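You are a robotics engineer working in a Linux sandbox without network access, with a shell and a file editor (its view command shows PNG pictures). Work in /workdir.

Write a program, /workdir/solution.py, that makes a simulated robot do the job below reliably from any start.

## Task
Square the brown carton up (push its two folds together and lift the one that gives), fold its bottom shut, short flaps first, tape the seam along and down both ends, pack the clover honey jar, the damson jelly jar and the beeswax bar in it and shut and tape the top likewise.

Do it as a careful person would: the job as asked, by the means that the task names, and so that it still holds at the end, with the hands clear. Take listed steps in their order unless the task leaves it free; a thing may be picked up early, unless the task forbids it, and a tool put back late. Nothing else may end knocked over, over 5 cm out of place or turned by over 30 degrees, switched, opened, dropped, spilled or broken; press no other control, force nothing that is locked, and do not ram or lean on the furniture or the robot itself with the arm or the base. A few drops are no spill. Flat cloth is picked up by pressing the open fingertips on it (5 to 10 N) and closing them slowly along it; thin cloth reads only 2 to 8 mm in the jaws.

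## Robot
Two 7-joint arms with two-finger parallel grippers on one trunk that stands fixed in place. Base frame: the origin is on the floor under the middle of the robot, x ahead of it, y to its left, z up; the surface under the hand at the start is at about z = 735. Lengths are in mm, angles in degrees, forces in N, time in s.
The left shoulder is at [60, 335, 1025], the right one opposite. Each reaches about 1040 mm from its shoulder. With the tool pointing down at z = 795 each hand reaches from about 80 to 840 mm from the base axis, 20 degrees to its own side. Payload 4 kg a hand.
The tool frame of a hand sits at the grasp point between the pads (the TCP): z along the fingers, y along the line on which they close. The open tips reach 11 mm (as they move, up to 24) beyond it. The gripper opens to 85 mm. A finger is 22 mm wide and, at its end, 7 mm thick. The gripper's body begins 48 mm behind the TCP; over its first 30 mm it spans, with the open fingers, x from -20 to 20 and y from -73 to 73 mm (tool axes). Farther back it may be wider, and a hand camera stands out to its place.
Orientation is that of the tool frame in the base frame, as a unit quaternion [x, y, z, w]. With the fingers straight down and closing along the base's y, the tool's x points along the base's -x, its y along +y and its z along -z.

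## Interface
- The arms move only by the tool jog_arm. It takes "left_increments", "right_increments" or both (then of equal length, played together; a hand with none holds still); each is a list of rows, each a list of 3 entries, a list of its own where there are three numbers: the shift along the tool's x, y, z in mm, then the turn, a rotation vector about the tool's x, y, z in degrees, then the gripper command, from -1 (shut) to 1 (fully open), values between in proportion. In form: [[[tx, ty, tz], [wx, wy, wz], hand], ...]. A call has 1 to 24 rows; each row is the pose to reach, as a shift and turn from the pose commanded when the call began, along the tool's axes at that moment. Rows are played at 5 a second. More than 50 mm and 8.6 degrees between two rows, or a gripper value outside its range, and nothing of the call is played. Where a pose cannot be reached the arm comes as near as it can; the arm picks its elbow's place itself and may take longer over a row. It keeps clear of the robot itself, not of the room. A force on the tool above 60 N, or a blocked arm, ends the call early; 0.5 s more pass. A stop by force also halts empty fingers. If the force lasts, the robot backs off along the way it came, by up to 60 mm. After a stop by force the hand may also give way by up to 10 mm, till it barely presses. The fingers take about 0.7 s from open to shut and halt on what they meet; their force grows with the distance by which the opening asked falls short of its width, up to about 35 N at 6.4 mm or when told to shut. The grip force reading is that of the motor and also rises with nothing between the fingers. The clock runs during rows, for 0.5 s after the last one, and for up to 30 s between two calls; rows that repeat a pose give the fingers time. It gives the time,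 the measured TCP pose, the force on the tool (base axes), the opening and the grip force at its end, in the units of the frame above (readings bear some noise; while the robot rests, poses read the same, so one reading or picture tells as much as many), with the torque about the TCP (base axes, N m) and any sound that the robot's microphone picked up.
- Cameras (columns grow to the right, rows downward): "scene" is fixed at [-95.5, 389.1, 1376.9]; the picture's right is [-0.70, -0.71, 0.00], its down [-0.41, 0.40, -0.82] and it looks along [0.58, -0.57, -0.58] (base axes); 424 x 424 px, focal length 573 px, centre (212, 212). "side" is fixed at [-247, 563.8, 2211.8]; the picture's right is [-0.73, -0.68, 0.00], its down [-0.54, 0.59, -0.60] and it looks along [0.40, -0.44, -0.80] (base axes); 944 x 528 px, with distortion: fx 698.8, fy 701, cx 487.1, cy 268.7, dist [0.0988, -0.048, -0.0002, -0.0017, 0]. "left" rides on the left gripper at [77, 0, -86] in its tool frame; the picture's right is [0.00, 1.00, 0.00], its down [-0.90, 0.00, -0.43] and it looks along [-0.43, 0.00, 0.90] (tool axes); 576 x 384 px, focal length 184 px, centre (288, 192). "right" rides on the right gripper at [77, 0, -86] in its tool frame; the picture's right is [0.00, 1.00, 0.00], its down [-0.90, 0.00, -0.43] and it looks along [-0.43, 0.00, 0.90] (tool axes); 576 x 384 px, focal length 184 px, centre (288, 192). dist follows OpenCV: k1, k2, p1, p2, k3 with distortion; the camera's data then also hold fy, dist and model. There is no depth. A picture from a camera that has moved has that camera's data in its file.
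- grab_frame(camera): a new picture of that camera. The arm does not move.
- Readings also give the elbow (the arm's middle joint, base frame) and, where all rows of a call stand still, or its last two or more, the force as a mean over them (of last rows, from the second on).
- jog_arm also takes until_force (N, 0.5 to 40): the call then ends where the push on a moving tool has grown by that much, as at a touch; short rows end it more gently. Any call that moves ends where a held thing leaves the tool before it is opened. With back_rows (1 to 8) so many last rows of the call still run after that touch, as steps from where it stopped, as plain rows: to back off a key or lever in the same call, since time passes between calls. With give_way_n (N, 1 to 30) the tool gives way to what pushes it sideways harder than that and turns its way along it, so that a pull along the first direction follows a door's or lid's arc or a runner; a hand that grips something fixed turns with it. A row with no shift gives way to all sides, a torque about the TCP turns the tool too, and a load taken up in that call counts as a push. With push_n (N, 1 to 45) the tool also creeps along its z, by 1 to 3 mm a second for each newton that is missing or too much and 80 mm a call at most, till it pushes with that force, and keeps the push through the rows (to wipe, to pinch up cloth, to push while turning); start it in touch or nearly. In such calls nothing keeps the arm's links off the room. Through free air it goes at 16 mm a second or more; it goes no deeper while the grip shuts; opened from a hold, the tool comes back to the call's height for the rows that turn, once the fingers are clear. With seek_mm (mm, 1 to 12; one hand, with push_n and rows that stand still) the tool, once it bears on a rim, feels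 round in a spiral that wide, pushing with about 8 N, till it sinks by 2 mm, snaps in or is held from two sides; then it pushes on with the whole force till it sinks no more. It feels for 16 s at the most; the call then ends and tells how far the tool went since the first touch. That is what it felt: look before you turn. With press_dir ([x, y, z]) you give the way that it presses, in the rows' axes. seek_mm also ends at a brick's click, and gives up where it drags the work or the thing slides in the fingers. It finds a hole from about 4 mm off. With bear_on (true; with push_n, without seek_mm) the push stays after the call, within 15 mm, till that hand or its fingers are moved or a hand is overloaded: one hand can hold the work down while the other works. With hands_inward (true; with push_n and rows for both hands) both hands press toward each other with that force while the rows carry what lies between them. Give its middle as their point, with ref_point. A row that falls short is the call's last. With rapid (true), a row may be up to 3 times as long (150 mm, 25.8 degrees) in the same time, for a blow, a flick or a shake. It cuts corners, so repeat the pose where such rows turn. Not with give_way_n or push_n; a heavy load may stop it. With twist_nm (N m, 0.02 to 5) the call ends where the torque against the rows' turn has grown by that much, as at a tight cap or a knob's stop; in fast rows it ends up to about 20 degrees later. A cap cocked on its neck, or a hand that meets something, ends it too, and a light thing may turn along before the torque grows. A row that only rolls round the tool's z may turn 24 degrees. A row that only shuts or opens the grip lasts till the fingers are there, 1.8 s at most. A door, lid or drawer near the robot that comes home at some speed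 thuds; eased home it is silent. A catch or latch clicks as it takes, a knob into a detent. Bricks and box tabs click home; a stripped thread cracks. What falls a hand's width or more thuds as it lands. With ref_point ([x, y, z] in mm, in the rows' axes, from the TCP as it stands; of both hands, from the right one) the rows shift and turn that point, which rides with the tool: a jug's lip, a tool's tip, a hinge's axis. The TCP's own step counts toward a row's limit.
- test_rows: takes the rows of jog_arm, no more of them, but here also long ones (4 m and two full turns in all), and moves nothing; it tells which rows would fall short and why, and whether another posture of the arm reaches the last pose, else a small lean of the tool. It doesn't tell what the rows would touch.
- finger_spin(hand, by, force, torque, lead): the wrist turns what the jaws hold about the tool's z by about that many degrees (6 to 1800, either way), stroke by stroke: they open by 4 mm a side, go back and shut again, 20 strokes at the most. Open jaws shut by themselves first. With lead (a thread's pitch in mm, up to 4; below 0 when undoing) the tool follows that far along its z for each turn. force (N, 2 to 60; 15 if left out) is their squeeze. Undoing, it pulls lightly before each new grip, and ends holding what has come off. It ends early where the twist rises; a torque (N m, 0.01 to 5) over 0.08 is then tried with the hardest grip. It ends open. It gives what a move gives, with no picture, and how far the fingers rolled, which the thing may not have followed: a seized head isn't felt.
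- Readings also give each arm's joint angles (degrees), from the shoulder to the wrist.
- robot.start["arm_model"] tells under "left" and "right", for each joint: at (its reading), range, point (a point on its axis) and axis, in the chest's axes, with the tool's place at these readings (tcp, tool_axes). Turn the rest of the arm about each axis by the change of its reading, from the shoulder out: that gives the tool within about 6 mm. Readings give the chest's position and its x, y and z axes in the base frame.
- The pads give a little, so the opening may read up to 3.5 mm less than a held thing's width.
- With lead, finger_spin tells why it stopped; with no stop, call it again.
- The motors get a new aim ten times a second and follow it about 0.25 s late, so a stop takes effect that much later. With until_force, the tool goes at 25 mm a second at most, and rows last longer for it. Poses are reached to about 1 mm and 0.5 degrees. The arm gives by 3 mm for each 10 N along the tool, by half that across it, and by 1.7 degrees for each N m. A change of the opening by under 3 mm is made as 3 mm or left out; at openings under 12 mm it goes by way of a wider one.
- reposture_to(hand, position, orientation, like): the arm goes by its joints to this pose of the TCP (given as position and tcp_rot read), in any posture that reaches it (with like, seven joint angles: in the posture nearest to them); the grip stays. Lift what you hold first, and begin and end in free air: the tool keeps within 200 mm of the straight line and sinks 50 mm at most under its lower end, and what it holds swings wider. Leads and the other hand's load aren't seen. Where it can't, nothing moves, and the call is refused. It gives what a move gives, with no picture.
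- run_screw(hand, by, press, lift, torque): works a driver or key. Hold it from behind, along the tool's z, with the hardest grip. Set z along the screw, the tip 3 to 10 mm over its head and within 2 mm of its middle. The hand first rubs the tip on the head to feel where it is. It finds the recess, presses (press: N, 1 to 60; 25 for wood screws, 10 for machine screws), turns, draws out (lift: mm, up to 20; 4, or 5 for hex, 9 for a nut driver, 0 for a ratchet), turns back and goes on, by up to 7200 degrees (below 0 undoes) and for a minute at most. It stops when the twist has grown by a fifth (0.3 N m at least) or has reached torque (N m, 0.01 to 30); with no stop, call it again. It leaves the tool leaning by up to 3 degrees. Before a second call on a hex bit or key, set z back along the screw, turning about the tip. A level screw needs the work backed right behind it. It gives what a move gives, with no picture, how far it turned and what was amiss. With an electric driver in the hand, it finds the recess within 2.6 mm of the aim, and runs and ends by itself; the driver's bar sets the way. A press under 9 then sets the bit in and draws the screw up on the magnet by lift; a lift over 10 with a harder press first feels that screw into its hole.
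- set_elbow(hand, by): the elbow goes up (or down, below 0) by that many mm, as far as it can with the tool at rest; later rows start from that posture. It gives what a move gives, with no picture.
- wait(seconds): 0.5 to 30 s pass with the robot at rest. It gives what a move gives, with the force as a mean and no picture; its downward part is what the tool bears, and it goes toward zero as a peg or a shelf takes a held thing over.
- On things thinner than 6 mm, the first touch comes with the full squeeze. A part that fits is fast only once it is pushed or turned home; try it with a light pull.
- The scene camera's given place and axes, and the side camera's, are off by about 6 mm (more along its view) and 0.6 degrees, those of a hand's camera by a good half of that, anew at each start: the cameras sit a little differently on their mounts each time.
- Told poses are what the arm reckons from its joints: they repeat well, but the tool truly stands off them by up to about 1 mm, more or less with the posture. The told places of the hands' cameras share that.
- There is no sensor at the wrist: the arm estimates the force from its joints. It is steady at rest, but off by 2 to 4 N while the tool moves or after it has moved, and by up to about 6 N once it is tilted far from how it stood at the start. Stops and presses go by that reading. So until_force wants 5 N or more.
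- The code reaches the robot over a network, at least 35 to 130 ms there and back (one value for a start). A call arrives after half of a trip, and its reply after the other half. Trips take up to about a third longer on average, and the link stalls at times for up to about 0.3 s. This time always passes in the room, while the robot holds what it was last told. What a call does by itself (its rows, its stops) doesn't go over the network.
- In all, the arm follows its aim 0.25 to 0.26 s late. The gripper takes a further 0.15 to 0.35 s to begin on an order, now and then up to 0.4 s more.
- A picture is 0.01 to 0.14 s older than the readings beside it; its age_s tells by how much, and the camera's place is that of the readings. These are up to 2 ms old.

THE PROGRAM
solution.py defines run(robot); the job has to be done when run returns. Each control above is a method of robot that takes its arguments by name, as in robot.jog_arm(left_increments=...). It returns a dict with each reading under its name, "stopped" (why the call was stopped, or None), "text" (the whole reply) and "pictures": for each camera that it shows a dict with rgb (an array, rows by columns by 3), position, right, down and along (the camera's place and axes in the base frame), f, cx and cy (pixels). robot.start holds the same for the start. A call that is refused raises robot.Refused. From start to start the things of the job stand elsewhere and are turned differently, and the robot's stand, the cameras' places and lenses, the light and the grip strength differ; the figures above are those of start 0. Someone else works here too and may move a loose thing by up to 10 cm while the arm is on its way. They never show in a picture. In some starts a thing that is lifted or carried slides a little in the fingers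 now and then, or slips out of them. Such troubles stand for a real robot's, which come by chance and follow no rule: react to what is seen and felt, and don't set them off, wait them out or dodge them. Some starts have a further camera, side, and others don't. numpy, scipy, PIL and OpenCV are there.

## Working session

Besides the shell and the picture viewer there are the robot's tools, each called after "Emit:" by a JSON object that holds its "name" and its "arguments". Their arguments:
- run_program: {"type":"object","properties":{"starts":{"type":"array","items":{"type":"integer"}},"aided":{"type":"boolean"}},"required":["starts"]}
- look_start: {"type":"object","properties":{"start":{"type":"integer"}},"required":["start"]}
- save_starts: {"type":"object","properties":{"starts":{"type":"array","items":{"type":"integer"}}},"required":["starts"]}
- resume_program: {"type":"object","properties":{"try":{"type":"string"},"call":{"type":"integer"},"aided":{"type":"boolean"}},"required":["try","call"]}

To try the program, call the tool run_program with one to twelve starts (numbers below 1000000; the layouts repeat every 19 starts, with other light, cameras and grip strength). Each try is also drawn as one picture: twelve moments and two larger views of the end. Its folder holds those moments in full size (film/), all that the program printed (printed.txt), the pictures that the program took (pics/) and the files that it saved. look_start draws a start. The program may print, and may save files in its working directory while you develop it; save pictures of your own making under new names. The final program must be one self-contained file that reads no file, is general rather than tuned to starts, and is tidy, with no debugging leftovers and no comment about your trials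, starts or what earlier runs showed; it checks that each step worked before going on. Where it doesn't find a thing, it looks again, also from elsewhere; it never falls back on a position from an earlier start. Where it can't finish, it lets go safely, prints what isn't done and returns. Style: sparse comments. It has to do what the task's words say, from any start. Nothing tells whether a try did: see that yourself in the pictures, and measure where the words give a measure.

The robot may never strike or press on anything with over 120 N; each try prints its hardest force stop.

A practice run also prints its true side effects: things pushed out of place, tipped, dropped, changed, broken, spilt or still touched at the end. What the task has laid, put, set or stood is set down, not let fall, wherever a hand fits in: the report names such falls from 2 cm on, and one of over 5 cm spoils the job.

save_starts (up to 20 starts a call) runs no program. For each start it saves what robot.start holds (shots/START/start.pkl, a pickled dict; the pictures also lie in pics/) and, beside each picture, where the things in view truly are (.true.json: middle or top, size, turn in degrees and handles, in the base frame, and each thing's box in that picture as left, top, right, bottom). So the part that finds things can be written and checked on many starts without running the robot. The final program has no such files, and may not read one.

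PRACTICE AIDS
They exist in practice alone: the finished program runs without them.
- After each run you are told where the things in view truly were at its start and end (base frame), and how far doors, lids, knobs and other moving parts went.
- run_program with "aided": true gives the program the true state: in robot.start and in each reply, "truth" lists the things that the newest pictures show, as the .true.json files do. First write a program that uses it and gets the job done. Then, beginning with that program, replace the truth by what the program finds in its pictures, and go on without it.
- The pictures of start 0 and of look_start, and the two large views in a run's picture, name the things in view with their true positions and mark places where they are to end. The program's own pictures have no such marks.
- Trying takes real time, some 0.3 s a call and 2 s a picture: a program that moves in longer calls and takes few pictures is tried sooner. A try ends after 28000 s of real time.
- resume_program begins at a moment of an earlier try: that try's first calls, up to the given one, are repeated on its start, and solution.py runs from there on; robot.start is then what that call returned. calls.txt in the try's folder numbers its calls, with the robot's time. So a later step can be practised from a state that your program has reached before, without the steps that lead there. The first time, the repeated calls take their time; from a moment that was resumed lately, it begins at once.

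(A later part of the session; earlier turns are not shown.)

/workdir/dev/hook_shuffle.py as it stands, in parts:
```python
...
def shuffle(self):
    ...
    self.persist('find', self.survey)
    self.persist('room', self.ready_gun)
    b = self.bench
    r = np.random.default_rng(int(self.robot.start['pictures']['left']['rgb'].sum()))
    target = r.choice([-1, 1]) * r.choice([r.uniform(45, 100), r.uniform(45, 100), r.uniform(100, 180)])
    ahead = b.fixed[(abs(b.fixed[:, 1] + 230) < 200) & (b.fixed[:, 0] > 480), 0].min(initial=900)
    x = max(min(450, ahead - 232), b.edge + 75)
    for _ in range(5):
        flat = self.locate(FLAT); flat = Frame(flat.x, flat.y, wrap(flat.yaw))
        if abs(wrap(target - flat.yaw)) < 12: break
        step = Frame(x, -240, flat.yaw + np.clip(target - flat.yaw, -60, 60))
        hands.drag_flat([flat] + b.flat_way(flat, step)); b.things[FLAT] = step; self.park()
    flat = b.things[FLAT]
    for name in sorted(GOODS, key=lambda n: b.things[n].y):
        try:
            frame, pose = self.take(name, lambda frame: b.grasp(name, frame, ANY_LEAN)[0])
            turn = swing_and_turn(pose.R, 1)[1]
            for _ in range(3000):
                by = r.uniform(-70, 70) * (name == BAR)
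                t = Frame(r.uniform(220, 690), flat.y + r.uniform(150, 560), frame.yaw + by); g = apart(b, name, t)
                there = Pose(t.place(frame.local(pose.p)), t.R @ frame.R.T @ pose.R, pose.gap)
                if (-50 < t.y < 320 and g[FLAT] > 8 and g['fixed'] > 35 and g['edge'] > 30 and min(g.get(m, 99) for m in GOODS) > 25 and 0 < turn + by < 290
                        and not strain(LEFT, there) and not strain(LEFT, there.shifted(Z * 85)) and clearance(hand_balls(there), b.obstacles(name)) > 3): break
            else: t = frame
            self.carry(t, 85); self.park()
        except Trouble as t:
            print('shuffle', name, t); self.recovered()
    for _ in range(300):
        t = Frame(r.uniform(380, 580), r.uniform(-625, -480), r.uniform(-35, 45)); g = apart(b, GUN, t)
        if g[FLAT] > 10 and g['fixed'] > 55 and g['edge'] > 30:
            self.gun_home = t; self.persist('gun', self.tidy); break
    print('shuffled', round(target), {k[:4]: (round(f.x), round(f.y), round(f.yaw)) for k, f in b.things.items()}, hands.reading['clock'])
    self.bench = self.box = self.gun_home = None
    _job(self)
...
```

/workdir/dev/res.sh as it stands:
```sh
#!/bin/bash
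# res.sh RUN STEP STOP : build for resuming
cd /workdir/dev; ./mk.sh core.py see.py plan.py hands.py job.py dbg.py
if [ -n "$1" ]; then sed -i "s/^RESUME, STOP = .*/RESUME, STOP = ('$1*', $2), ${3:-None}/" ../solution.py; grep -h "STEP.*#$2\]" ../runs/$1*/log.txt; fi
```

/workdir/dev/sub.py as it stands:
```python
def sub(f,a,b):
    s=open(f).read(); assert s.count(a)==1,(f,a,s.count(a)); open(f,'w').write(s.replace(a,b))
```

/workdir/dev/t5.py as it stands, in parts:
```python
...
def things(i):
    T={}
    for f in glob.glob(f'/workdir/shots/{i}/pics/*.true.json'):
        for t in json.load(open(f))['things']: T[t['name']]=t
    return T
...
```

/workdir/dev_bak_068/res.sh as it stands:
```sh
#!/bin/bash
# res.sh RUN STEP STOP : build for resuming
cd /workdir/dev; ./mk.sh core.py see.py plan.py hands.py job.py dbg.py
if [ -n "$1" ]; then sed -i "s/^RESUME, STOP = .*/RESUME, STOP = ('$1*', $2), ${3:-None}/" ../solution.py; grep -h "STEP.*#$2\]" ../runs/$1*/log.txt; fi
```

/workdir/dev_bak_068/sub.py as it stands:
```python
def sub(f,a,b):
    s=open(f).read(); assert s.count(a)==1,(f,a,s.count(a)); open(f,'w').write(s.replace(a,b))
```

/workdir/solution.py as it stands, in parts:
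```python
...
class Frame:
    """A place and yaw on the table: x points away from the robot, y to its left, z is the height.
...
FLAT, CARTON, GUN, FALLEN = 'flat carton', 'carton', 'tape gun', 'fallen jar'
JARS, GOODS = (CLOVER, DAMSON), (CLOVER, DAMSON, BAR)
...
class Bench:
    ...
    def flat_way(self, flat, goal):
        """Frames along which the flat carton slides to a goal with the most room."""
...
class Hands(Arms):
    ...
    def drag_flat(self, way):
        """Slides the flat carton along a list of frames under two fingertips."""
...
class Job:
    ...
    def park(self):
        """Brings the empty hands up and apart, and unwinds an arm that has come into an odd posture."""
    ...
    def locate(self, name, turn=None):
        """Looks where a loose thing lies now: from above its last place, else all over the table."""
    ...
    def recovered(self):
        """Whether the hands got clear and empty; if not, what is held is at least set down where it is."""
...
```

```bash
cd /workdir/dev; cat plan.py; cat hands.py
```

```text
FOOTPRINTS = {
    FLAT: [(rectangle(-128, 128, -186, 188), 13)],
    GUN: [(np.vstack([circle(*ROLL, ROLL_RADIUS), circle(*ROLLER, 16), [(-46, -30), (-46, 28)]]), 60),
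          (rectangle(-153, -23, -29, -6), 45)],
    CARTON: [(rectangle(-FLANK, FLANK, -END, END), 230)],
    BAR: [(rectangle(-43, 43, -21, 21), 25)],
    FALLEN: [(rectangle(-33, 33, -27, 27), 54)], **dict.fromkeys(JARS, [(circle(0, 0, 27), 67)])}
WIDTHS = {CLOVER: (54,), DAMSON: (54,), BAR: (42,), GUN: (22,), FALLEN: (54, 66)}
GRIP_HEIGHT = {CLOVER: 52., DAMSON: 52., BAR: 28., FALLEN: 32.}
# Where each thing goes along the carton, and how the hand leans to fit in there.
SLOTS = {CLOVER: (77.5, -20.), DAMSON: (-76.5, 40.), BAR: (0., 15.)}
ANY_LEAN = (0, 20, 35, -20)
GUN_GRIP, GUN_LEAN, GUN_HEIGHT = (-44., -17.3), 45., TABLE + 29


def footprint(name, frame):
    """Points round a thing, at the height of its top."""
    points = []
    for outline, height in FOOTPRINTS[name]:
        hull = cv2.convexHull(np.float32(outline))[:, 0]
        for a, b in zip(hull, np.roll(hull, -1, axis=0)):
            points.append(prism(np.linspace(a, b, math.ceil(norm(b - a) / 8), endpoint=False), TABLE + height))
    return frame.place(np.vstack(points))


def hand_balls(pose):
    """The hand and wrist as balls: x, y, z and radius."""
    half = pose.gap / 2
    balls = [(0, 0, z, 45) for z in (-90, -130, -180, -240, -300)] + [(-42, 0, -102, 22)]
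    for side in (-1, 1):
        balls += [(0, side * (half + 1), 2, 11), (0, side * (half + 7), -18, 13), (0, side * (42 + half / 4), -45, 21),
                  (0, side * 45, -72, 21), (80, side * 18, -99, 24)]
    balls = np.array(balls, float)
    return np.column_stack([pose.p + balls[:, :3] @ pose.R.T, balls[:, 3]])


def load_balls(name, frame, lift=0.):
    return np.column_stack([prism(footprint(name, frame)[:, :2], TABLE + lift), np.zeros(len(footprint(name, frame)))])


def clearance(balls, obstacles):
    """The least distance from balls to posts that stand on the table; below them it counts sideways."""
    above = np.maximum(balls[:, 2:3] - obstacles[:, 2], 0)
    return (np.hypot(cdist(balls[:, :2], obstacles[:, :2]), above) - balls[:, 3:]).min()


def gun_grip(gun, lean, turn=180.):
    return Pose(gun(*GUN_GRIP, GUN_HEIGHT), gun.tool(turn, lean, 180), 55.)


def jar_swing(jar):
    """The hand on a lying jar, and on the same jar stood up."""
    return [Pose(jar(10, 0, TABLE + z), jar.tool(180, lean), 85.) for z, lean in ((27, 42), (42, -48))]


def clasp(h, frame, height, roll=0., squeeze=0., gap=85., lean=58., skew=0.):
    """A hand's fingertips on an end wall, with the carton rolled about its long axis."""
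    side = SIDE[h]
    R = rot(Y, roll - 72) @ tool(side * 90, lean, side * 90)
    point = frame(0, side * (END + 11 * abs(R[1, 0]) - squeeze), height - side * skew * sin(roll))
    return tip_at(point, frame.R @ R, gap)


def fingertips_for(way):
    """A hand's pose over the flat carton, by frame and height, such that both arms reach all along a way."""
    middle = way[len(way) // 2]
    stations = [(frame, TABLE + 5) for frame in (way[0], middle, way[-1])] + [(way[0], TABLE + 200), (way[-1], SAFE - 20)]

    def fingertip(line, along, leans, h, frame, z):
        point = frame.turned(line - middle.yaw)(SIDE[h] * np.clip(line, -35, 35), SIDE[h] * 95 + along, z)
        R = tool(np.clip(line, -10, 10), 12, line + SIDE[h] * 90)
        R = rot(np.cross(Z, shoulder(h) - way[0].origin), leans[h]) @ R
        return tip_at(point + Z * (11 * abs(R[2, 0]) + 7 * abs(R[2, 1])), R)

    def rated(option):
        _, along, leans = option
        cost = abs(along) / 20 + sum(map(abs, leans.values())) / 10
        for station in stations:
            left, right = (fingertip(*option, h, *station) for h in HANDS)
            a, b = hand_balls(left), hand_balls(right)
            apart = (cdist(a[:, :3], b[:, :3]) - a[:, 3:] - b[:, 3]).min()
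            cost += strain(LEFT, left) + strain(RIGHT, right) + max(0, 25 - apart) + max(0, right.p[1] - left.p[1] - 30)
        return cost
    lines = [line for line in wrap(middle.yaw, 180) + np.array([0, 180]) if line < 125]
    options = product(lines, (0, -45, 45), [{LEFT: a, RIGHT: b} for a, b in product(range(-20, 31, 10), repeat=2)])
    return partial(fingertip, *min(options, key=rated))


class Bench:
    """The table top as surveyed: its near edge, what stands fixed on it or ends it, and the loose things."""

    def __init__(self, views, things):
        self.things = things
        cell = 5.
        xs, ys = np.arange(110, 900, cell), np.arange(-950, 650, cell)
        grid = np.stack(np.broadcast_arrays(xs[:, None], ys, TABLE), axis=-1)
        bare, plain = (np.uint8(np.max([view.sample(mask(view), view.project(grid)) for view in views], axis=0) > .6)
                       for mask in (View.table, View.plain))
        covered = np.zeros_like(bare)
        for name, frame in things.items():
            for outline, _ in FOOTPRINTS[name]:
                cells = (frame.place(prism(outline, 0))[:, :2] - (xs[0], ys[0])) / cell
                cv2.fillPoly(covered, [cv2.convexHull(np.int32(np.rint(cells[:, ::-1])))], 1)
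        middle = (ys > -700) & (ys < 400) & (covered == 0)
        share = (bare * middle).sum(axis=1) / middle.sum(axis=1)
        self.edge = xs[(share < .55) & (xs < 420)].max(initial=130) + cell
        free = bare | cv2.dilate(covered, np.ones((3, 3)))
        free[xs < self.edge + 15] = free[(xs[:, None] < 500) & (abs(ys + 150) < 600) & (plain == 0)] = 1
        count, labels = cv2.connectedComponents(cv2.morphologyEx(1 - free, cv2.MORPH_OPEN, np.ones((3, 3))))
        maybe_hidden = cv2.dilate(covered, np.ones((17, 17))) > 0
        self.blocked = (labels > 0) & (np.bincount(labels[~maybe_hidden], minlength=count)[labels] > 80)
        self.corner, self.cell = np.array([xs[0], ys[0]]), cell
        shell = self.blocked & (cv2.erode(np.uint8(self.blocked), np.ones((3, 3))) == 0)
        inner = self.blocked & (cv2.erode(np.uint8(self.blocked), np.ones((41, 41))) == 0)
        inner[np.arange(len(xs)) % 4 > 0] = inner[:, np.arange(len(ys)) % 4 > 0] = False
        self.fixed = prism(grid[shell | inner][:, :2], TABLE + 270)
        ahead = self.fixed[(abs(self.fixed[:, 1] + 275) < 205) & (self.fixed[:, 0] > 480), 0]
        self.work = Frame(min(max(445, self.edge + 122), ahead.min(initial=900) - 139), -205, 25)
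        self.halfway = Frame(self.work.x, self.work.y - 45, 12)
        clasps = (self.work.turned(-25), ON_SIDE - 22), (self.halfway, ON_SIDE), (self.work, ON_FLAPS)
        self.swept = np.vstack([hand_balls(clasp(LEFT, frame, height, 0, -22)) for frame, height in clasps])

    def loose(self, *but):
        return np.vstack([footprint(name, frame) for name, frame in self.things.items() if name not in but])

    def obstacles(self, *but):
        return np.vstack([self.fixed, self.loose(*but)])

    def bears(self, frame):
        """Whether a place lies well on the table and off the flat carton."""
        i, j = np.int32((frame.origin[:2] - self.corner) / self.cell)
        on_flat = FLAT in self.things and (abs(self.things[FLAT].local(frame.origin)[:2]) < (165, 225)).all()
        return frame.x > self.edge + 45 and not self.blocked[i, j] and not on_flat

    def grasp(self, name, frame, leans=()):
        """The best pose to take a jar or the bar in, by default leaning as for packing, and its room."""
        obstacles, height = self.obstacles(name), TABLE + GRIP_HEIGHT[name]
        turns = range(0, 301, 15)
        if name not in JARS:
            turns = [t for t in frame.yaw + np.arange(-720, 721, 180 if name == BAR else 90) if -15 <= t <= 310]

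        def rated(turn, lean):
            pose = Pose(frame(0, 0, height), tool(turn, lean, turn), 85. if name != BAR else 70.)
            room = min(clearance(hand_balls(pose), obstacles), 25)
            room -= strain(LEFT, pose) + strain(LEFT, pose.shifted(Z * 200))
            return room - abs(turn - 100) / 50 - abs(lean) / 8, pose, room
        return max((rated(turn, lean) for turn in turns for lean in leans or SLOTS[name][1:]),
                   key=lambda option: option[0])[1:]

    def in_the_way(self, name, frame, margin=0.):
        points = footprint(name, frame)
        on_work = (points[:, 1] < 60 + margin) & (points[:, 0] < self.work.x + 145 + margin)
        return on_work.any() or clearance(self.swept, points) < 20 + margin

    def hemming_in(self, name):
        """The goods that leave the hand no room to take a thing."""
        balls = hand_balls(self.grasp(name, self.things[name], ANY_LEAN)[0])
        return [other for other, frame in self.things.items()
                if other in GOODS and other != name and clearance(balls, footprint(other, frame)) < 0]

    def aside(self, name, pose):
        """A roomy place left of the work for a thing held in a pose, and how high to carry it there."""
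        frame, obstacles = self.things[name], self.obstacles(name)
        others = [other for key, other in self.things.items() if key != name and key in GOODS]

        def rated(goal):
            room = clearance(np.array([[goal.x, goal.y, TABLE, 0]]), obstacles)
            shortage = max(0, 85 - room) + sum(max(0, 125 - goal.distance(other)) for other in others)
            return 6 * (shortage + strain(LEFT, pose.shifted(goal.origin - frame.origin))) + goal.distance(frame)

        def way_room(goal, lift):
            balls = np.vstack([hand_balls(pose.shifted(Z * lift)), load_balls(name, frame, lift)])
            steps = np.linspace(0, 1, 2 + int(goal.distance(frame) / 12))
            return [clearance(balls + np.r_[(goal.origin - frame.origin) * k, 0], obstacles) for k in steps]
        goals = [Frame(x, y, frame.yaw) for x in range(280, 621, 20) for y in range(115, 400, 20)]
        goals = sorted((goal for goal in goals if self.bears(goal) and not self.in_the_way(name, goal, 10)), key=rated)
        goals = list(islice((goal for goal in goals if self.grasp(name, goal)[1] > 15), 60))
        for lift in (20, 85):
            for goal in goals:
                room = way_room(goal, lift)
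                if rated(goal) < rated(goals[0]) + 150 and min(room) > min(6, room[0] - 1):
                    return goal, lift
        raise Trouble(f'no place was found for the {name}')

    def jar_stand(self):
        """The nearest place with room to swing the fallen jar upright."""
        obstacles = self.obstacles(FALLEN)

        def rated(goal):
            poses = jar_swing(goal) + [Pose(goal(0, 0, TABLE + 32), tool(0), 85.)]
            room = min(clearance(hand_balls(pose), obstacles) - strain(LEFT, pose) for pose in poses)
            return 10 * max(0, 25 - room) + goal.distance(self.things[FALLEN])
        goals = [Frame(x, y, -90) for x in range(420, 621, 20) for y in range(115, 400, 20)]
        return min(filter(self.bears, goals), key=rated)

    def gun_stand(self):
        """The nearest place where the gun is out of the way and can be taken from behind."""
        gun, obstacles = self.things[GUN], self.obstacles(GUN, FLAT)

        def rated(goal):
            grip = gun_grip(goal, GUN_LEAN)
            room = clearance(np.vstack([load_balls(GUN, goal), hand_balls(grip)]), obstacles)
            shortage = max(0, 20 - room) + strain(RIGHT, grip) + max(0, self.edge + 110 - goal.x)
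            return 10 * shortage + goal.distance(gun) + 2 * abs(wrap(goal.yaw - gun.yaw))
        goals = [Frame(x, y, yaw) for x in range(440, 541, 20) for y in (-620, -640) for yaw in (5, 15, 25)]
        return min(goals, key=rated)

    def flat_way(self, flat, goal):
        """Frames along which the flat carton slides to a goal with the most room."""
        obstacles = self.obstacles(FLAT, CARTON)

        def way(back, moved, turned):
            middle = flat.toward(goal, moved)
            middle = Frame(middle.x - back, middle.y, flat.toward(goal, turned).yaw)
            return [a.toward(b, k) for a, b in ((flat, middle), (middle, goal)) for k in (.25, .5, .75, 1)]

        def rated(option):
            back, moved, turned = option
            frames = way(back, moved, turned)
            room = [clearance(load_balls(FLAT, f), obstacles) - max(0, self.edge + 60 - f.x) for f in frames]
            return sum(min(r, 15) for r in room) + 5 * min(min(room), 8) - back / 10 - 3 * abs(moved - turned)
        return way(*max(((b, m, t) for b in (0, 25, 50, 90) for m in (.1, .5, .9) for t in (.1, .5, .9)), key=rated))


class Hands(Arms):
    """What the hands do to the carton, given where it is."""

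    def drag_flat(self, way):
        """Slides the flat carton along a list of frames under two fingertips."""
        on = fingertips_for(way)
        self.both(on, (way[0], TABLE + 200), (way[0], TABLE + 40))
        self.both(on, (way[0], TABLE + 20), step=10)
        self.both(on, (way[0], TABLE + 5), step=3)
        self.dbg('press')
        self.both(on, *[(frame, TABLE + 5) for frame in way[1:]], step=12, turn=4)
        self.both(on, (way[-1], TABLE + 30), step=8)

    def open_tube(self, flat):
        """Pushes the two folds together and swings the right one up until the walls stand square."""
        def finger(h, y, z, lean=10):
            return tip_at(flat(0, y, z), flat.tool(0, lean, 90 * SIDE[h]))

        def outside(h, z):
            return finger(h, SIDE[h] * (FLAT_END + 17), z + (h == RIGHT) * arc(start)[1])

        def arc(angle):
            return 2 * HALF_WIDTH * np.array([cos(2) - cos(angle), sin(angle) - sin(2)])

        def tip(h):
            return flat.local(self.position(h) + self.orientation(h)[:, 2] * tip_length(0))

        def table_level(h):
            if not self.touch(h, -Z * 28, 5) or tip(h)[2] > TABLE + 7:
                raise Trouble('the table was not felt beside the folds')
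            return tip(h)[2]

        def stage(h, angle):
            squeeze, lean = np.interp(angle, (8, 20, 40), (9, 5, 3)), np.interp(angle, (20, 40, 65), (10, 25, 42))
            if h == LEFT:
                return finger(h, y[h] - squeeze * .8, level[h] + (lean - 10) * .06, lean)
            return finger(h, *(arc(angle) + (y[h] + squeeze, level[h])))
        start = max(2, flat.folds[0] - 5)
        self.both(outside, (SAFE - 20,), (TABLE + 45,))
        self.both(outside, (TABLE + 22,), step=10)
        level = {LEFT: table_level(LEFT) + .3}
        level[RIGHT] = (level[LEFT] if start > 2 else table_level(RIGHT)) + 7
        self.both(lambda h: outside(h, level[h]), ())
        self.go(LEFT, finger(LEFT, FLAT_END + 7, level[LEFT]), step=4)
        if not self.touch(RIGHT, flat.R @ Y * 42, 8):
            raise Trouble('the folds were not felt')
        y = {LEFT: tip(LEFT)[1], RIGHT: tip(RIGHT)[1] - arc(start)[0]}
        self.dbg(f'folds {y} {level}')
        self.both(stage, (start,), step=1)
        self.both(stage, (8,), step=1)
        self.dbg('a8')
        self.both(stage, *[(angle,) for angle in np.r_[9.5:20:1.5, 20:86.1:2.75]])
        self.dbg('a86', True)
        return Frame(*flat(0, tip(LEFT)[1] - 7 - END)[:2], flat.yaw)

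    def clasp_tube(self, tube):
        """Brings the fingertips from the folds onto the end walls, keeping the tube from springing back."""
        high = {LEFT: -22., RIGHT: 42.}
        self.both(lambda h: clasp(h, tube, ON_SIDE + high[h], gap=0), (), step=8, turn=4)
        self.dbg('slid', True)
        self.both(lambda h, k: clasp(h, tube, ON_SIDE + 12 * k + high[h] * (1 - k), gap=81 * k),
                  *[(k,) for k in np.linspace(0, 1, 9)[1:]])
        self.both(clasp, (tube, ON_SIDE + 6, 0, 0, 81), step=3)
        self.dbg('opened', True)

    def roll_over(self, start, low, goal, high, gap=60., lean=52., skew=0.):
        """Turns the clasped carton a quarter about its long axis, near side up, and sets it down."""
        def hand(h, frame, z, roll, squeeze, spread=4.):
            return clasp(h, frame, z, roll, squeeze, gap + spread, lean, skew)
        self.both(hand, (start, low, 0, 7, 0.), step=1.5, letting_go=True)
        self.dbg('squeeze')
        if (self.lag(LEFT) - self.lag(RIGHT)) @ start.R[:, 1] < 4:
            raise Trouble('the carton was not felt between the hands')
        peak = TABLE + 165
        way = []
        for k in np.linspace(0, 1, 21):
            base = low + (high - low) * k + 12
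            way.append((start.toward(goal, k), base + (peak - base) * sin(180 * k) ** .6, 90 * k, 7))
        # A fingertip that lifts off stops the call and slackens the clasp: clasp again and go on.
        for again in range(6):
            stopped = self.attempt({h: [hand(h, *row) for row in way] for h in HANDS}, step=18)
            if not stopped:
                break
            self.dbg('rollstop ' + stopped)
            if LOST not in stopped or again == 5:
                raise Trouble(stopped)
            way = way[np.argmin([angle_between(hand(LEFT, *row).R, self.orientation(LEFT)) for row in way]):]
        self.dbg('rolled', True)
        self.both(hand, (goal, high, 90, 6), (goal, high - 5, 90, 2), step=2, letting_go=True)
        self.both(hand, (goal, high - 5, 90, -22), step=4, letting_go=True)

    def reach_ends(self, box, height, lean=48):
        self.both(clasp, (box, SAFE - 15, 72, -35, 60, min(lean, 40)), (box, height, 72, -22, 60, lean))

    def leave_ends(self, box, height, lean=48):
        self.both(clasp, (box, height + 15, 80, -35, 60, lean), (box, SAFE - 15, 72, -45, 60, min(lean, 40)), step=25)

    def turn_over(self, box, low, goal, high):
        """Takes the stiff carton between the hands and turns it a quarter."""
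        self.reach_ends(box, low)
        self.both(clasp, *[(box, low, roll, -22, 60, 48) for roll in (48, 24, 0)], step=20)
        self.both(clasp, (box, low, 0, 0, 60, 52), step=5)
        self.roll_over(box, low, goal, high)
        self.leave_ends(goal, high)

    def slide(self, box, goal, height):
        """Slides the stiff carton along the table between the hands."""
        def hand(h, frame, squeeze):
            return clasp(h, frame, height + 25, 72, squeeze, 60, 30)
        self.reach_ends(box, height + 25, 30)
        self.both(hand, (box, 5), step=4)
        self.dbg('slide', True)
        self.both(hand, *[(box.toward(goal, k), 5) for k in (.25, .5, .75, 1)], step=8, turn=3, letting_go=True)
        self.both(hand, (goal, -22), step=4, letting_go=True)
        self.leave_ends(goal, height + 25, 30)

    def square(self, tube, goal, bend):
        """Takes both short flaps, works the corners past square so that they stay, and puts the carton at the goal."""
        def pinch(h, frame, skew, z, gap):
            return Pose(frame(0, SIDE[h] * HALF_LENGTH, ON_FLAPS + z), frame.tool(180 + skew), gap)
        self.both(pinch, (tube, tube.skew, 190, 48))
        self.both(pinch, (tube, tube.skew, 113, 48), step=20)
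        self.grip({h: 0. for h in HANDS})
        self.dbg('pinched', True)
        if not all(1 < self.gap(h) < 8 for h in HANDS):
            self.grip({h: 48. for h in HANDS})
            raise Trouble('a short flap was missed')
        self.both(pinch, (goal, 0, 113, 0), (goal, bend, 113, 0), step=10, turn=4)
        self.wait(15)
        self.both(pinch, (goal, 0, 113, 0), turn=4)
        self.grip({h: 48. for h in HANDS})
        self.both(pinch, (goal, 0, 190, 48), step=20)

    @staticmethod
    def on_short_flap(h, box, height, angle, radius, x=0., reach=11.):
        inward = radius * sin(angle) - reach * np.clip((90 - angle) / 15, -1, 1)
        return box(x, SIDE[h] * (HALF_LENGTH - inward), height + SHORT_HINGE + radius * cos(angle) + 2)

    def fold_long_flaps(self, hands, box, height, y):
        """Folds the near flap with the left hand, the far one with the right, and keeps them pressed."""
        def tip(h, inward, z):
            point = box(-SIDE[h] * (HALF_WIDTH - inward), y, height + LONG_HINGE + z)
            return tip_at(point, box.tool(90 - SIDE[h] * 90, 45, SIDE[h] * 90))
        self.move({h: [tip(h, 25, 110), tip(h, -30, 110), tip(h, -30, 74)] for h in hands})
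        arc = [(a, np.interp(a, (0, 25, 55), (70, 58, 48))) for a in np.linspace(0, 102, 18)]
        arc = [(r * sin(a) - 14 * cos(a), r * cos(a) + 7 * sin(a)) for a, r in arc]
        self.move({h: [tip(h, *point) for point in arc] for h in hands}, step=10)

    def leave_long_flaps(self, box):
        self.wait(15)
        self.both(lambda h, out, up: self.aim[h].shifted(box.R @ (-SIDE[h] * out, 0, up)),
                  (8, 35), (25, 75), (28, 135), step=20)

    def fold_bottom(self, box):
        """Bends the short flaps far enough in to stay level, then folds the long flaps over them."""
        def tip(h, angle):
            point = self.on_short_flap(h, box, ON_FLAPS, angle, 56)
            return tip_at(point, box.tool(90, np.interp(angle, (105, 150), (22, 10)), SIDE[h] * 90))
        self.both(lambda h: tip(h, -20).shifted(Z * 70), ())
        self.both(tip, *[(a,) for a in np.linspace(-20, 150, 22)], step=12)
        self.dbg('deep', True)
        self.wait(10)
        self.both(lambda h: self.aim[h].shifted(Z * 175), (), step=15)
        self.dbg('short', True)
        self.fold_long_flaps(HANDS, box, ON_FLAPS, 0)
        self.dbg('long', True)
        self.leave_long_flaps(box)

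    def fold_top(self, box):
        """One open hand keeps both short flaps down on the jars until the first long flap lies over them."""
        def tip(h, angle):
            if h == RIGHT:
                point = self.on_short_flap(h, box, UPRIGHT, angle, np.interp(angle, (50, 98), (58, 45)), 40, 9)
                return tip_at(point, box.tool(180, 40, -90))
            point = self.on_short_flap(h, box, UPRIGHT, angle, np.interp(angle, (50, 98), (58, 68)), -33, 1)
            R = box.tool(0, np.interp(angle, (50, 95), (20, 0)), 90)
            return tip_at(point - 42.5 * R[:, 1], R, 85.)
        self.both(lambda h: tip(h, -22).shifted(Z * 70), ())
        self.both(tip, *[(a,) for a in np.linspace(-22, 98, 18)], step=12)
        self.shift(RIGHT, Z * 100, step=15)
        self.go(LEFT, tip_at(box(-33, 0, TABLE + 71), box.tool(0), 85.), step=4)
        self.dbg('short', True)
        self.fold_long_flaps([RIGHT], box, UPRIGHT, -45)
        self.dbg('far', True)
        self.shift(LEFT, Z * 125, step=15)
        self.fold_long_flaps([LEFT], box, UPRIGHT, -15)
        self.dbg('long', True)
        self.leave_long_flaps(box)

    def lay_gun_flat(self, gun, goal):
        """Takes the gun on its edge by the roll, slides it to a goal and tips it onto its plate there."""
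        lean = .6 * gun.folds[0] - 10
        there, goal = Frame(goal.x, goal.y, wrap(gun.yaw - 45) + 45), goal.turned(-lean)

        def on_roll(frame, out, gap, tilt=0.):
            R = frame.R @ rot(X, tilt)
            point = frame(0, -29, TABLE) + R @ (out * sin(lean), 29, ROLL_RADIUS + out * cos(lean))
            return Pose(point, R @ tool(180, lean), gap)
        self.go(RIGHT, Pose(gun(0, 0, SAFE - 30), gun.tool(180), 85.), on_roll(gun, 110, 85))
        self.go(RIGHT, on_roll(gun, 42, 85), step=10)
        self.grip({RIGHT: 46.})
        self.dbg('roll gripped', True, [RIGHT])
        self.go(RIGHT, *[on_roll(there.toward(goal, k), 44, 46) for k in np.linspace(0, 1, 7)], step=14, turn=4)
        self.go(RIGHT, *[on_roll(goal, 42, 46, tilt) for tilt in (0, 14, 28, 42)], turn=4)
        self.dbg('roll carried', True, [RIGHT])
        self.go(RIGHT, *[on_roll(goal, 42, 85, 42)] * 6, letting_go=True)
        self.go(RIGHT, on_roll(goal, 110, 85, 42), step=6)
        self.go(RIGHT, Pose(self.aim[RIGHT].p + Z * 130, goal.tool(180)))

    def tape(self, box, height, gun_axes, roller_place, firmer, check_grip):
        """Rolls one strip up the right end, along the seam and down the left end, and cuts it.

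        The left hand keeps the long flaps down. The gun's axes and roller are given in the right tool's frame.
        """
        top = height + LID

        def gun(y, z, pitch):
            R = box.R @ rot(X, pitch) @ np.column_stack([-Z, -Y, -X]) @ gun_axes.T
            return Pose(box(0, y, top + z) - R @ roller_place, R, 0.)

        def straddle(z, gap=60.):
            return tip_at(box(0, 78, top + 7 + z), box.tool(90, 40, 90), gap)

        def aside(z):
            return tip_at(box(58, 15, top + 6 + z), box.tool(45, 42, 45))

        def roller():
            return box.local(self.position(RIGHT) + self.orientation(RIGHT) @ roller_place) - Z * top

        def lag(y, z):
            return roller()[1:] - (y, z)

        def press(y, z, pitch, outward, wanted, free):
            """Presses the roller on until the arm gives by so much more than in free air; returns that aim."""
            aim = np.array([y, z], float)
            for _ in range(7):
                self.go(RIGHT, gun(*aim, pitch), step=3, turn=3)
                missing = wanted + firmer - (lag(*aim) - free) @ outward
                show(f'missing {missing:.1f} free {free} aim {aim}')
                if -1 < missing < .7:
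                    return aim
                aim -= np.multiply(outward, np.clip(1.1 * missing, -5, 4))
            raise Trouble('the card was not felt with the roller')

        def show(tag, picture=False):
            self.dbg(f'{tag} roller {roller()}', picture, [RIGHT])

        def roll_up():
            self.shift(RIGHT, Z * 12, step=4)
            self.go(RIGHT, self.aim[RIGHT].shifted(Z * 33), beside, step=20, turn=7)
            self.go(RIGHT, gun(-136, -TAIL - 8, 33), step=15)
            check_grip()
            self.go(RIGHT, gun(-134, -TAIL, 33), step=3)
            free = lag(-134, -TAIL)
            wall, _ = press(-touching, -TAIL, 33, (-1, 0), 7.3, free)
            self.go(RIGHT, gun(wall, -12, 33), step=5)
            show('upA')
            self.go(RIGHT, gun(wall, 14, 33), gun(-112, 15, 20), gun(-108, 11, 12), step=3, turn=3)
            return press(-100, 7.5, 6, (0, 1), 5., free)[1]

        def roll_along(level):
            self.go(RIGHT, gun(-70, level, -3), gun(-25, level, -6), step=7, turn=3)
            show('half', True)
            self.go(LEFT, straddle(-4, 68), straddle(40, 68), step=6, letting_go=True)
            self.go(LEFT, aside(40).shifted(box.R @ (20, 60, 0)), aside(20))
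            self.go(LEFT, aside(-10), step=4)
            self.go(RIGHT, gun(40, level, -12), step=7, turn=3)
            show('mid')
            # Left to itself, the elbow would now swing back over the shoulder toward the trunk.
            self.lower_elbow(RIGHT, 1315)
            show('elbow')
            self.go(RIGHT, gun(105, level, -20), step=7, turn=3)
            show('endtop')
            self.go(RIGHT, gun(120, level + 1, -20), gun(127, level, -22), gun(131, 6, -28), step=3, turn=3)

        def roll_down():
            self.go(RIGHT, gun(131, 5, -52), gun(131, 2, -52), gun(131, -1, -52), turn=4)
            wall, _ = press(touching, -7, -52, (1, 0), 6., lag(131, -1))
            self.go(RIGHT, gun(wall, -TAIL, -52), step=5)
            show('wallB', True)
            heard = len(self.sounds)
            for pitch in (-40, -34, -28, -22):
                if 'snap' not in self.sounds[heard:]:
                    self.go(RIGHT, gun(wall, -TAIL, pitch), turn=2)
                    show(f'cut{pitch}')
            self.go(RIGHT, gun(160, -TAIL, -35), gun(170, 40, -25), step=12)

        def withdraw():
            _, y, z = roller()
            if z < 30:
                self.shift(RIGHT, box.R @ (0, 35 * np.sign(y) * (abs(y) > END), 0), step=12)
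                self.shift(RIGHT, Z * ((80 - z) if y > -END else 20), step=12)
            self.shift(LEFT, Z * 30, step=15, letting_go=True)
            self.shift(LEFT, -170 * self.aim[LEFT].R[:, 2], letting_go=True)
            if y > 60:
                show('up')
                self.lower_elbow(RIGHT, 1360)
                show('elbow')
            if y > -END:
                self.go(RIGHT, gun(min(y, 100), 80, 0), gun(-160, 60, 10), step=25, turn=6)
            self.go(RIGHT, beside, step=25, turn=6)
            show('back')
        touching, beside = END + ROLLER_RADIUS - 7, gun(-205, TABLE + 80 - top, 30)
        self.go(LEFT, straddle(110), straddle(60))
        self.go(LEFT, straddle(0), step=8)
        self.go(LEFT, straddle(-9), step=3)
        self.dbg('straddle', True, [LEFT])
        try:
            roll_along(roll_up())
            roll_down()
        finally:
            withdraw()
```

```bash
cd /workdir/dev; cat core.py; cat dbg.py
```

```text
import math
from collections import namedtuple
from functools import partial
from itertools import islice, product

import cv2
import numpy as np
from scipy.optimize import least_squares
from scipy.spatial.distance import cdist
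from scipy.spatial.transform import Rotation

X, Y, Z = np.eye(3)
LEFT, RIGHT = 'left', 'right'
HANDS = (LEFT, RIGHT)
SIDE = {LEFT: 1, RIGHT: -1}
DOWN = np.diag([-1., 1., -1.])
TABLE, TABLE_BEGINS = 735., 150.
SAFE = TABLE + 305
LOST = 'left the tool'


class Trouble(Exception):
    """A step did not go as it should."""


def sin(deg):
    return math.sin(math.radians(deg))


def cos(deg):
    return math.cos(math.radians(deg))


def norm(v):
    return float(np.linalg.norm(v))


def unit(v):
    return np.asarray(v, float) / norm(v)


def wrap(deg, period=360.):
    return (deg + period / 2) % period - period / 2


def heading(deg):
    return np.array([cos(deg), sin(deg), 0.])


def bearing(v):
    return math.degrees(math.atan2(v[1], v[0]))


def rot(axis, deg):
    return Rotation.from_rotvec(unit(axis) * math.radians(deg)).as_matrix()


def angle_between(Ra, Rb):
    return math.degrees(Rotation.from_matrix(Ra.T @ Rb).magnitude())


def tool(turn, lean=0., toward=0.):
    """Fingers down, turned about the vertical, with the wrist leaning toward a bearing."""
    return rot(np.cross(Z, heading(toward)), lean) @ rot(Z, turn) @ DOWN


def swing_and_turn(R, side):
    """Splits an orientation into lean and turn, the turn taken within the wrist's range."""
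    axis = np.cross(-Z, R[:, 2])
    swing = axis / max(norm(axis), 1e-9) * math.atan2(norm(axis), -R[2, 2])
    x = Rotation.from_rotvec(-swing).apply(R[:, 0])
    return swing, side * (wrap(side * bearing(-x) - 120) + 120)


def tip_length(gap):
    return 24.3 - 54 * (1 - math.sqrt(1 - ((gap / 2 - 5) / 57.15) ** 2))


class Pose:
    """A hand's place, orientation and opening; None keeps what was."""

    def __init__(self, p=None, R=None, gap=None):
        self.p = None if p is None else np.array(p, float)
        self.R, self.gap = R, gap

    def after(self, last):
        return Pose(*(b if a is None else a for a, b in zip((self.p, self.R, self.gap), (last.p, last.R, last.gap))))

    def shifted(self, by):
        return Pose(self.p + by, self.R, self.gap)

    def at_height(self, z):
        return self.shifted(Z * (z - self.p[2]))


def tip_at(point, R, gap=0.):
    return Pose(point - R[:, 2] * tip_length(gap), R, gap)


def shoulder(h):
    return np.array([60., SIDE[h] * 335, 1025])


def strain(h, pose):
    """By how much a pose lies outside the arm's easy range, in mm and degrees; 0 inside it."""
    reach = pose.p - 309.5 * pose.R[:, 2] - shoulder(h)
    length, out = norm(reach), unit(reach)
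    along = min((length ** 2 + 421 ** 2 - 314 ** 2) / (2 * length), 421)
    elbow = out * along + unit(Z - out * out[2]) * math.sqrt(421 ** 2 - along ** 2)
    bend = math.degrees(math.acos(np.clip(unit(reach - elbow) @ pose.R[:, 2], -1, 1)))
    return max(0., 290 - length, length - 705, bend - 108)


class Frame:
    """A place and yaw on the table: x points away from the robot, y to its left, z is the height.

    A carton's frame also has a skew, which turns the x axis alone, and the angles of its long upper flaps.
    """

    def __init__(self, x, y, yaw=0., skew=0., *folds):
        self.x, self.y, self.yaw, self.skew = float(x), float(y), float(yaw), float(skew)
        self.folds = folds or (0., 0.)
        self.R = np.column_stack([heading(yaw), heading(yaw + 90), Z])
        self.axes = np.array([heading(yaw + skew), heading(yaw + 90), Z])
        self.origin = np.array([x, y, 0.])

    def __call__(self, x, y, z=0.):
        return self.place((x, y, z))

    def place(self, points):
        return self.origin + np.asarray(points) @ self.axes

    def local(self, points):
        return (np.asarray(points) - self.origin) @ self.R

    def tool(self, turn, lean=0., toward=0.):
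        return tool(turn + self.yaw, lean, toward + self.yaw)

    def turned(self, by):
        return Frame(self.x, self.y, self.yaw + by, self.skew)

    def distance(self, other):
        return norm(self.origin - other.origin)

    def toward(self, other, k):
        return Frame(self.x + (other.x - self.x) * k, self.y + (other.y - self.y) * k,
                     self.yaw + (other.yaw - self.yaw) * k)


class Arms:
    """Moves the hands to poses in the base frame and keeps the last readings."""

    def __init__(self, robot):
        self.robot = robot
        self.reading = robot.start
        self.sounds, self.guessed = [], set(HANDS)
        self.aim = {h: Pose(self.position(h), self.orientation(h), min(85., self.gap(h))) for h in HANDS}

    def position(self, h):
        return np.array(self.reading[h + '_position'], float)

    def orientation(self, h):
        return Rotation.from_quat(self.reading[h + '_tcp_rot']).as_matrix()

    def gap(self, h):
        return self.reading[h + '_finger_gap']

    def joints(self, h):
        return np.array(self.reading[h + '_joint angles'], float)

    def lag(self, h):
        """How far the hand is held off its aim."""
        return self.position(h) - self.aim[h].p

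    def settle(self, h):
        """After a stop the aim is the pose that was reached, which the readings tell only roughly."""
        self.aim[h] = Pose(self.position(h), self.orientation(h), self.aim[h].gap)
        self.guessed.add(h)

    def note(self, reply):
        self.reading = reply
        for line in reply['text'].split('\n'):
            if line.startswith('heard:'):
                self.sounds += [word.strip() for word in line[6:].split(',')]

    def wait(self, seconds):
        self.note(self.robot.wait(seconds=seconds))

    def reposture(self, h, pose, joints):
        """Goes to a pose by the joints, after which the aim is known exactly again."""
        try:
            self.note(self.robot.reposture_to(hand=h, position=pose.p.tolist(), like=list(joints),
                                              orientation=Rotation.from_matrix(pose.R).as_quat().tolist()))
        except self.robot.Refused:
            return
        if self.reading['stopped']:
            self.settle(h)
        else:
            self.aim[h] = Pose(pose.p, pose.R, self.aim[h].gap)
            self.guessed.discard(h)

    def lower_elbow(self, h, height):
        self.note(self.robot.set_elbow(hand=h, by=min(-50., height - self.reading[h + '_elbow'][2])))

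    def row(self, h, pose):
        aim = self.aim[h]
        turn = np.degrees(Rotation.from_matrix(aim.R.T @ pose.R).as_rotvec())
        return [(aim.R.T @ (pose.p - aim.p)).tolist(), turn.tolist(), pose.gap / 42.5 - 1]

    def play(self, tracks, **options):
        """Plays equally long lists of poses; returns why it ended early, or None."""
        count = len(next(iter(tracks.values())))
        size = math.ceil(count / math.ceil(count / 24))
        for i in range(0, count, size):
            part = {h: track[i:i + size] for h, track in tracks.items()}
            rows = {h + '_increments': [self.row(h, pose) for pose in part[h]] for h in part}
            try:
                self.note(self.robot.jog_arm(**rows, **options))
            except self.robot.Refused as refusal:
                return str(refusal)
            self.aim.update({h: part[h][-1] for h in part})
            if self.reading['stopped']:
                for h in HANDS:
                    self.settle(h)
                return self.reading['stopped']
            for h in part:
                off = norm(self.lag(h)) + 3 * angle_between(self.aim[h].R, self.orientation(h))
                if h + ' hand out of reach' in self.reading['text'] and off > 8:
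                    self.settle(h)
                    return f'the {h} hand is out of reach'
        return None

    def tracks(self, ways, step, turn):
        """Rows through the given poses, the hands keeping time with each other."""
        last = {h: self.aim[h] for h in ways}
        tracks = {h: [] for h in ways}
        for i in range(max(map(len, ways.values()))):
            goal = {h: way[min(i, len(way) - 1)].after(last[h]) for h, way in ways.items()}
            ends, count = {}, 1
            for h in ways:
                (s0, t0), (s1, t1) = ends[h] = [swing_and_turn(q.R, SIDE[h]) for q in (last[h], goal[h])]
                if angle_between(last[h].R, goal[h].R) < 45:
                    t1 = t0 + wrap(t1 - t0)
                    ends[h][1] = s1, t1
                sweep = math.degrees(norm(s1 - s0)) + abs(t1 - t0)
                count = max(count, math.ceil(norm(goal[h].p - last[h].p) / step), math.ceil(sweep / turn))
            for h in ways:
                (s0, t0), (s1, t1) = ends[h]
                for k in np.arange(1, count + 1) / count:
                    R = Rotation.from_rotvec(s0 + (s1 - s0) * k).as_matrix() @ tool(t0 + (t1 - t0) * k)
                    tracks[h].append(Pose(last[h].p + (goal[h].p - last[h].p) * k, R, goal[h].gap))
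            last = goal
        return tracks

    def attempt(self, ways, step=35., turn=8., **options):
        return self.play(self.tracks(ways, step, turn), **options)

    def move(self, ways, letting_go=False, **options):
        stopped = self.attempt(ways, **options)
        for _ in range(2 * letting_go):
            if stopped and LOST in stopped:
                stopped = self.attempt({h: way[-1:] for h, way in ways.items()}, **options)
        if stopped:
            raise Trouble(stopped)

    def go(self, h, *way, **options):
        self.move({h: way}, **options)

    def both(self, pose, *args, **options):
        """Both hands go through pose(hand, *a) for each a."""
        self.move({h: [pose(h, *a) for a in args] for h in HANDS}, **options)

    def shift(self, h, by, **options):
        self.go(h, self.aim[h].shifted(by), **options)

    def rise(self, height, hands=HANDS, **options):
        ways = {h: [self.aim[h].at_height(height)] for h in hands if self.aim[h].p[2] < height - 1}
        if ways:
            self.move(ways, **options)

    def touch(self, h, by, force=6.):
        """Moves on until the hand meets something; tells whether it did."""
        return bool(self.attempt({h: [self.aim[h].shifted(by)]}, step=3., until_force=force))

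    def grip(self, gaps):
        self.move({h: [Pose(gap=gap)] * 6 for h, gap in gaps.items()})


import glob, pickle, sys, traceback, time
np.set_printoptions(precision=1, suppress=True, linewidth=200)
LOG = open('log.txt', 'w'); COUNT = [0]; LAST = {}
def log(*a): print(*a, file=LOG, flush=True)


def truth(reply):
    return {x['name']: x for x in reply.get('truth') or []}


def state(T):
    out = [''.join(w[0] for w in k.split()[2:]) + f"={t['now']:.0f}" for k, t in sorted(T.items()) if 'now' in t and not k.endswith(('back wall', 'right wall'))]
    if 'brown carton left wall' in T and 'brown carton right wall' in T:
        l, r = (np.array(T[f'brown carton {k} wall']['centre']) for k in ('left', 'right'))
        out += [f"| box {(l + r) / 2} {wrap(bearing(l - r) - 90, 180):.1f}"]
    out += [f"| {k.split()[0]} {t['centre']} {t.get('yaw', '')} {t.get('tilt', '')}" for k, t in T.items() if k.endswith(('jar', 'bar', 'gun', 'brown carton'))]
    return ' '.join(out).replace('.0,', ',').replace('.0]', ']').replace('.0 ', ' ')


def snap(arms, cam, name):
    r = arms.robot.grab_frame(camera=cam)
    p = r['pictures'][cam]; COUNT[0] += 1
    cv2.imwrite(f'd{COUNT[0]:03d}_{name}.png', p['rgb'][:, :, ::-1])
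    if cam in HANDS:
        pickle.dump(dict(pic=p, truth=r.get('truth'), gap=arms.gap(cam), aim=(arms.position(cam), arms.orientation(cam)), mount=LAST.get('mounts', {}).get(cam)), open(f'd{COUNT[0]:03d}_{name}.pkl', 'wb'))
    if r.get('truth'): log(f'   ST{COUNT[0]}', state(truth(r)))
    return p


def F(f): return f and (f.x, f.y, f.yaw, f.skew)
def G(t): return t and Frame(*t)


def FIRST(job):
    if not RESUME: return 0
    D = pickle.load(open(glob.glob(f'/workdir/runs/{RESUME[0]}/step{RESUME[1]:02d}.pkl')[0], 'rb'))
    b = job.bench = Bench.__new__(Bench); b.__dict__.update(D['bench'])
    b.things = {k: G(v) for k, v in D['things'].items()}; b.work, b.halfway = G(D['work']), G(D['halfway'])
    job.box, job.gun_home = G(D['box']), G(D['home'])
    for h in HANDS: job.mounts[h][:] = D['mounts'][h]
    LAST['step'] = RESUME[1]; LAST['calls'] = D['calls']; LAST['mounts'] = job.mounts
    return RESUME[1]


def dbg(a, tag, picture=False, hands=HANDS, job=None):
    if job:
        k = LAST['step'] = LAST.get('step', 0) + 1
        b = job.bench
        if b: pickle.dump(dict(bench={k: v for k, v in b.__dict__.items() if k not in ('things', 'work', 'halfway')}, things={k: F(v) for k, v in b.things.items()},
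                               work=F(b.work), halfway=F(b.halfway), box=F(job.box), home=F(job.gun_home), mounts=job.mounts, calls=LAST.get('calls')), open(f'step{k - 1:02d}.pkl', 'wb'))
        tag += f' #{k - 1}'
    log(f"[{tag}] t={a.reading['clock']} n={LAST.get('calls')}", *a.sounds[getattr(a, 'told', 0):])
    a.told = len(a.sounds)
    for h in hands:
        log('  ', h[0], a.position(h), 'lag', a.lag(h), 'F', a.force(h), 'T', a.torque(h), a.gap(h), ' '.join(f'{q:.0f}' for q in a.joints(h)))
    if picture and (PICTURES or tag == 'trouble'):
        snap(a, 'scene', tag.split()[0])
    if tag == 'trouble': log(traceback.format_exc()[-900:])


def view(self, h):
    self.hands.wait(.5)
    LAST['mounts'] = self.mounts
    return View(snap(self.hands, h, h), self.mounts[h], self.hands.gap(h))


_note = Arms.note
def note(self, reply):
    _note(self, reply)
    extra = [l[:170] for l in reply['text'].split('\n') if l and not l.startswith(('clock', 'left_', 'right_', 'chest', 'left joints', 'right joints', 'heard', 'stops so far', 'stopped in row', 'waited'))]
    if extra: log('   NOTE', extra)
    if reply['stopped'] and LOST in reply['stopped']: log('   LOST', reply['clock'], reply['stopped'][:32], sys._getframe(3).f_code.co_name, sys._getframe(4).f_code.co_name, sys._getframe(5).f_code.co_name)


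_find = find
def find(views, name, *a, **k):
    f = _find(views, name, *a, **k)
    log('   find', name, f and f'{f.x:.1f} {f.y:.1f} {f.yaw:.1f} sk {f.skew:.1f} fits {f.fits:.2f} seen {f.seen:.2f}' + (f' folds {np.array(f.folds)}' if f.folds[0] > 1 else ''))
    return f


_Bench = Bench.__init__
def bench(self, *a):
    _Bench(self, *a); log('BENCH', self.edge, self.work.x, {k[:4]: (round(f.x), round(f.y), round(f.yaw)) for k, f in self.things.items()}, LAST['mounts'])


class Counting:
    def __init__(self, robot): self.__dict__['r'] = robot
    def __getattr__(self, k):
        v = getattr(self.r, k)
        if k in ('jog_arm', 'wait', 'grab_frame', 'reposture_to', 'test_rows', 'set_elbow'): LAST['calls'] = LAST.get('calls', 0) + 1
        return v


Arms.force = lambda self, h: np.array(self.reading[h + '_force'], float)
Arms.torque = lambda self, h: np.array(self.reading[h + '_torque'], float)
PICTURES = False
RESUME, STOP = None, None
Arms.note, Arms.dbg, Job.view, Bench.__init__ = note, dbg, view, bench
_run = run
def run(robot):
    t = time.time(); _run(Counting(robot)); print('real', round(time.time() - t))
```

```bash
cd /workdir/dev; python - <<'E'
from sub import sub
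sub('hook_shuffle.py', """        step = Frame(x, -240, flat.yaw + np.clip(target - flat.yaw, -60, 60))
        hands.drag_flat([flat] + b.flat_way(flat, step)); b.things[FLAT] = step; self.park()
""", """        step = Frame(x, -240, flat.yaw + np.clip(target - flat.yaw, -50, 50))
        try:
            hands.drag_flat([flat] + b.flat_way(flat, step)); b.things[FLAT] = step; self.park()
        except Trouble as t:
            print('hook drag', t, round(flat.yaw)); self.recovered()
""")
sub('hook_shuffle.py', """    flat = b.things[FLAT]
    for name in sorted(GOODS, key=lambda n: b.things[n].y):""", """    flat = self.locate(FLAT)
    for name in []:""")
sub('hook_shuffle.py', "for _ in range(300):", "for _ in range(0):")
E
cp hook_shuffle.py hook_yaw.py
python - <<'E'
import os
os.chdir('/workdir/dev')
from sub import sub
sub('hook_shuffle.py', "for name in []:", "for name in sorted(GOODS, key=lambda n: b.things[n].y):")
sub('hook_shuffle.py', "for _ in range(0):", "for _ in range(300):")
E
./res.sh; sed -i "s/^RESUME, STOP = .*/RESUME, STOP = None, 4/" ../solution.py; cat hook_yaw.py >> ../solution.py; python -c "import ast;ast.parse(open('/workdir/solution.py').read())"; grep -n "^RESUME" ../solution.py
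```

```text
1820:RESUME, STOP = None, 4
```

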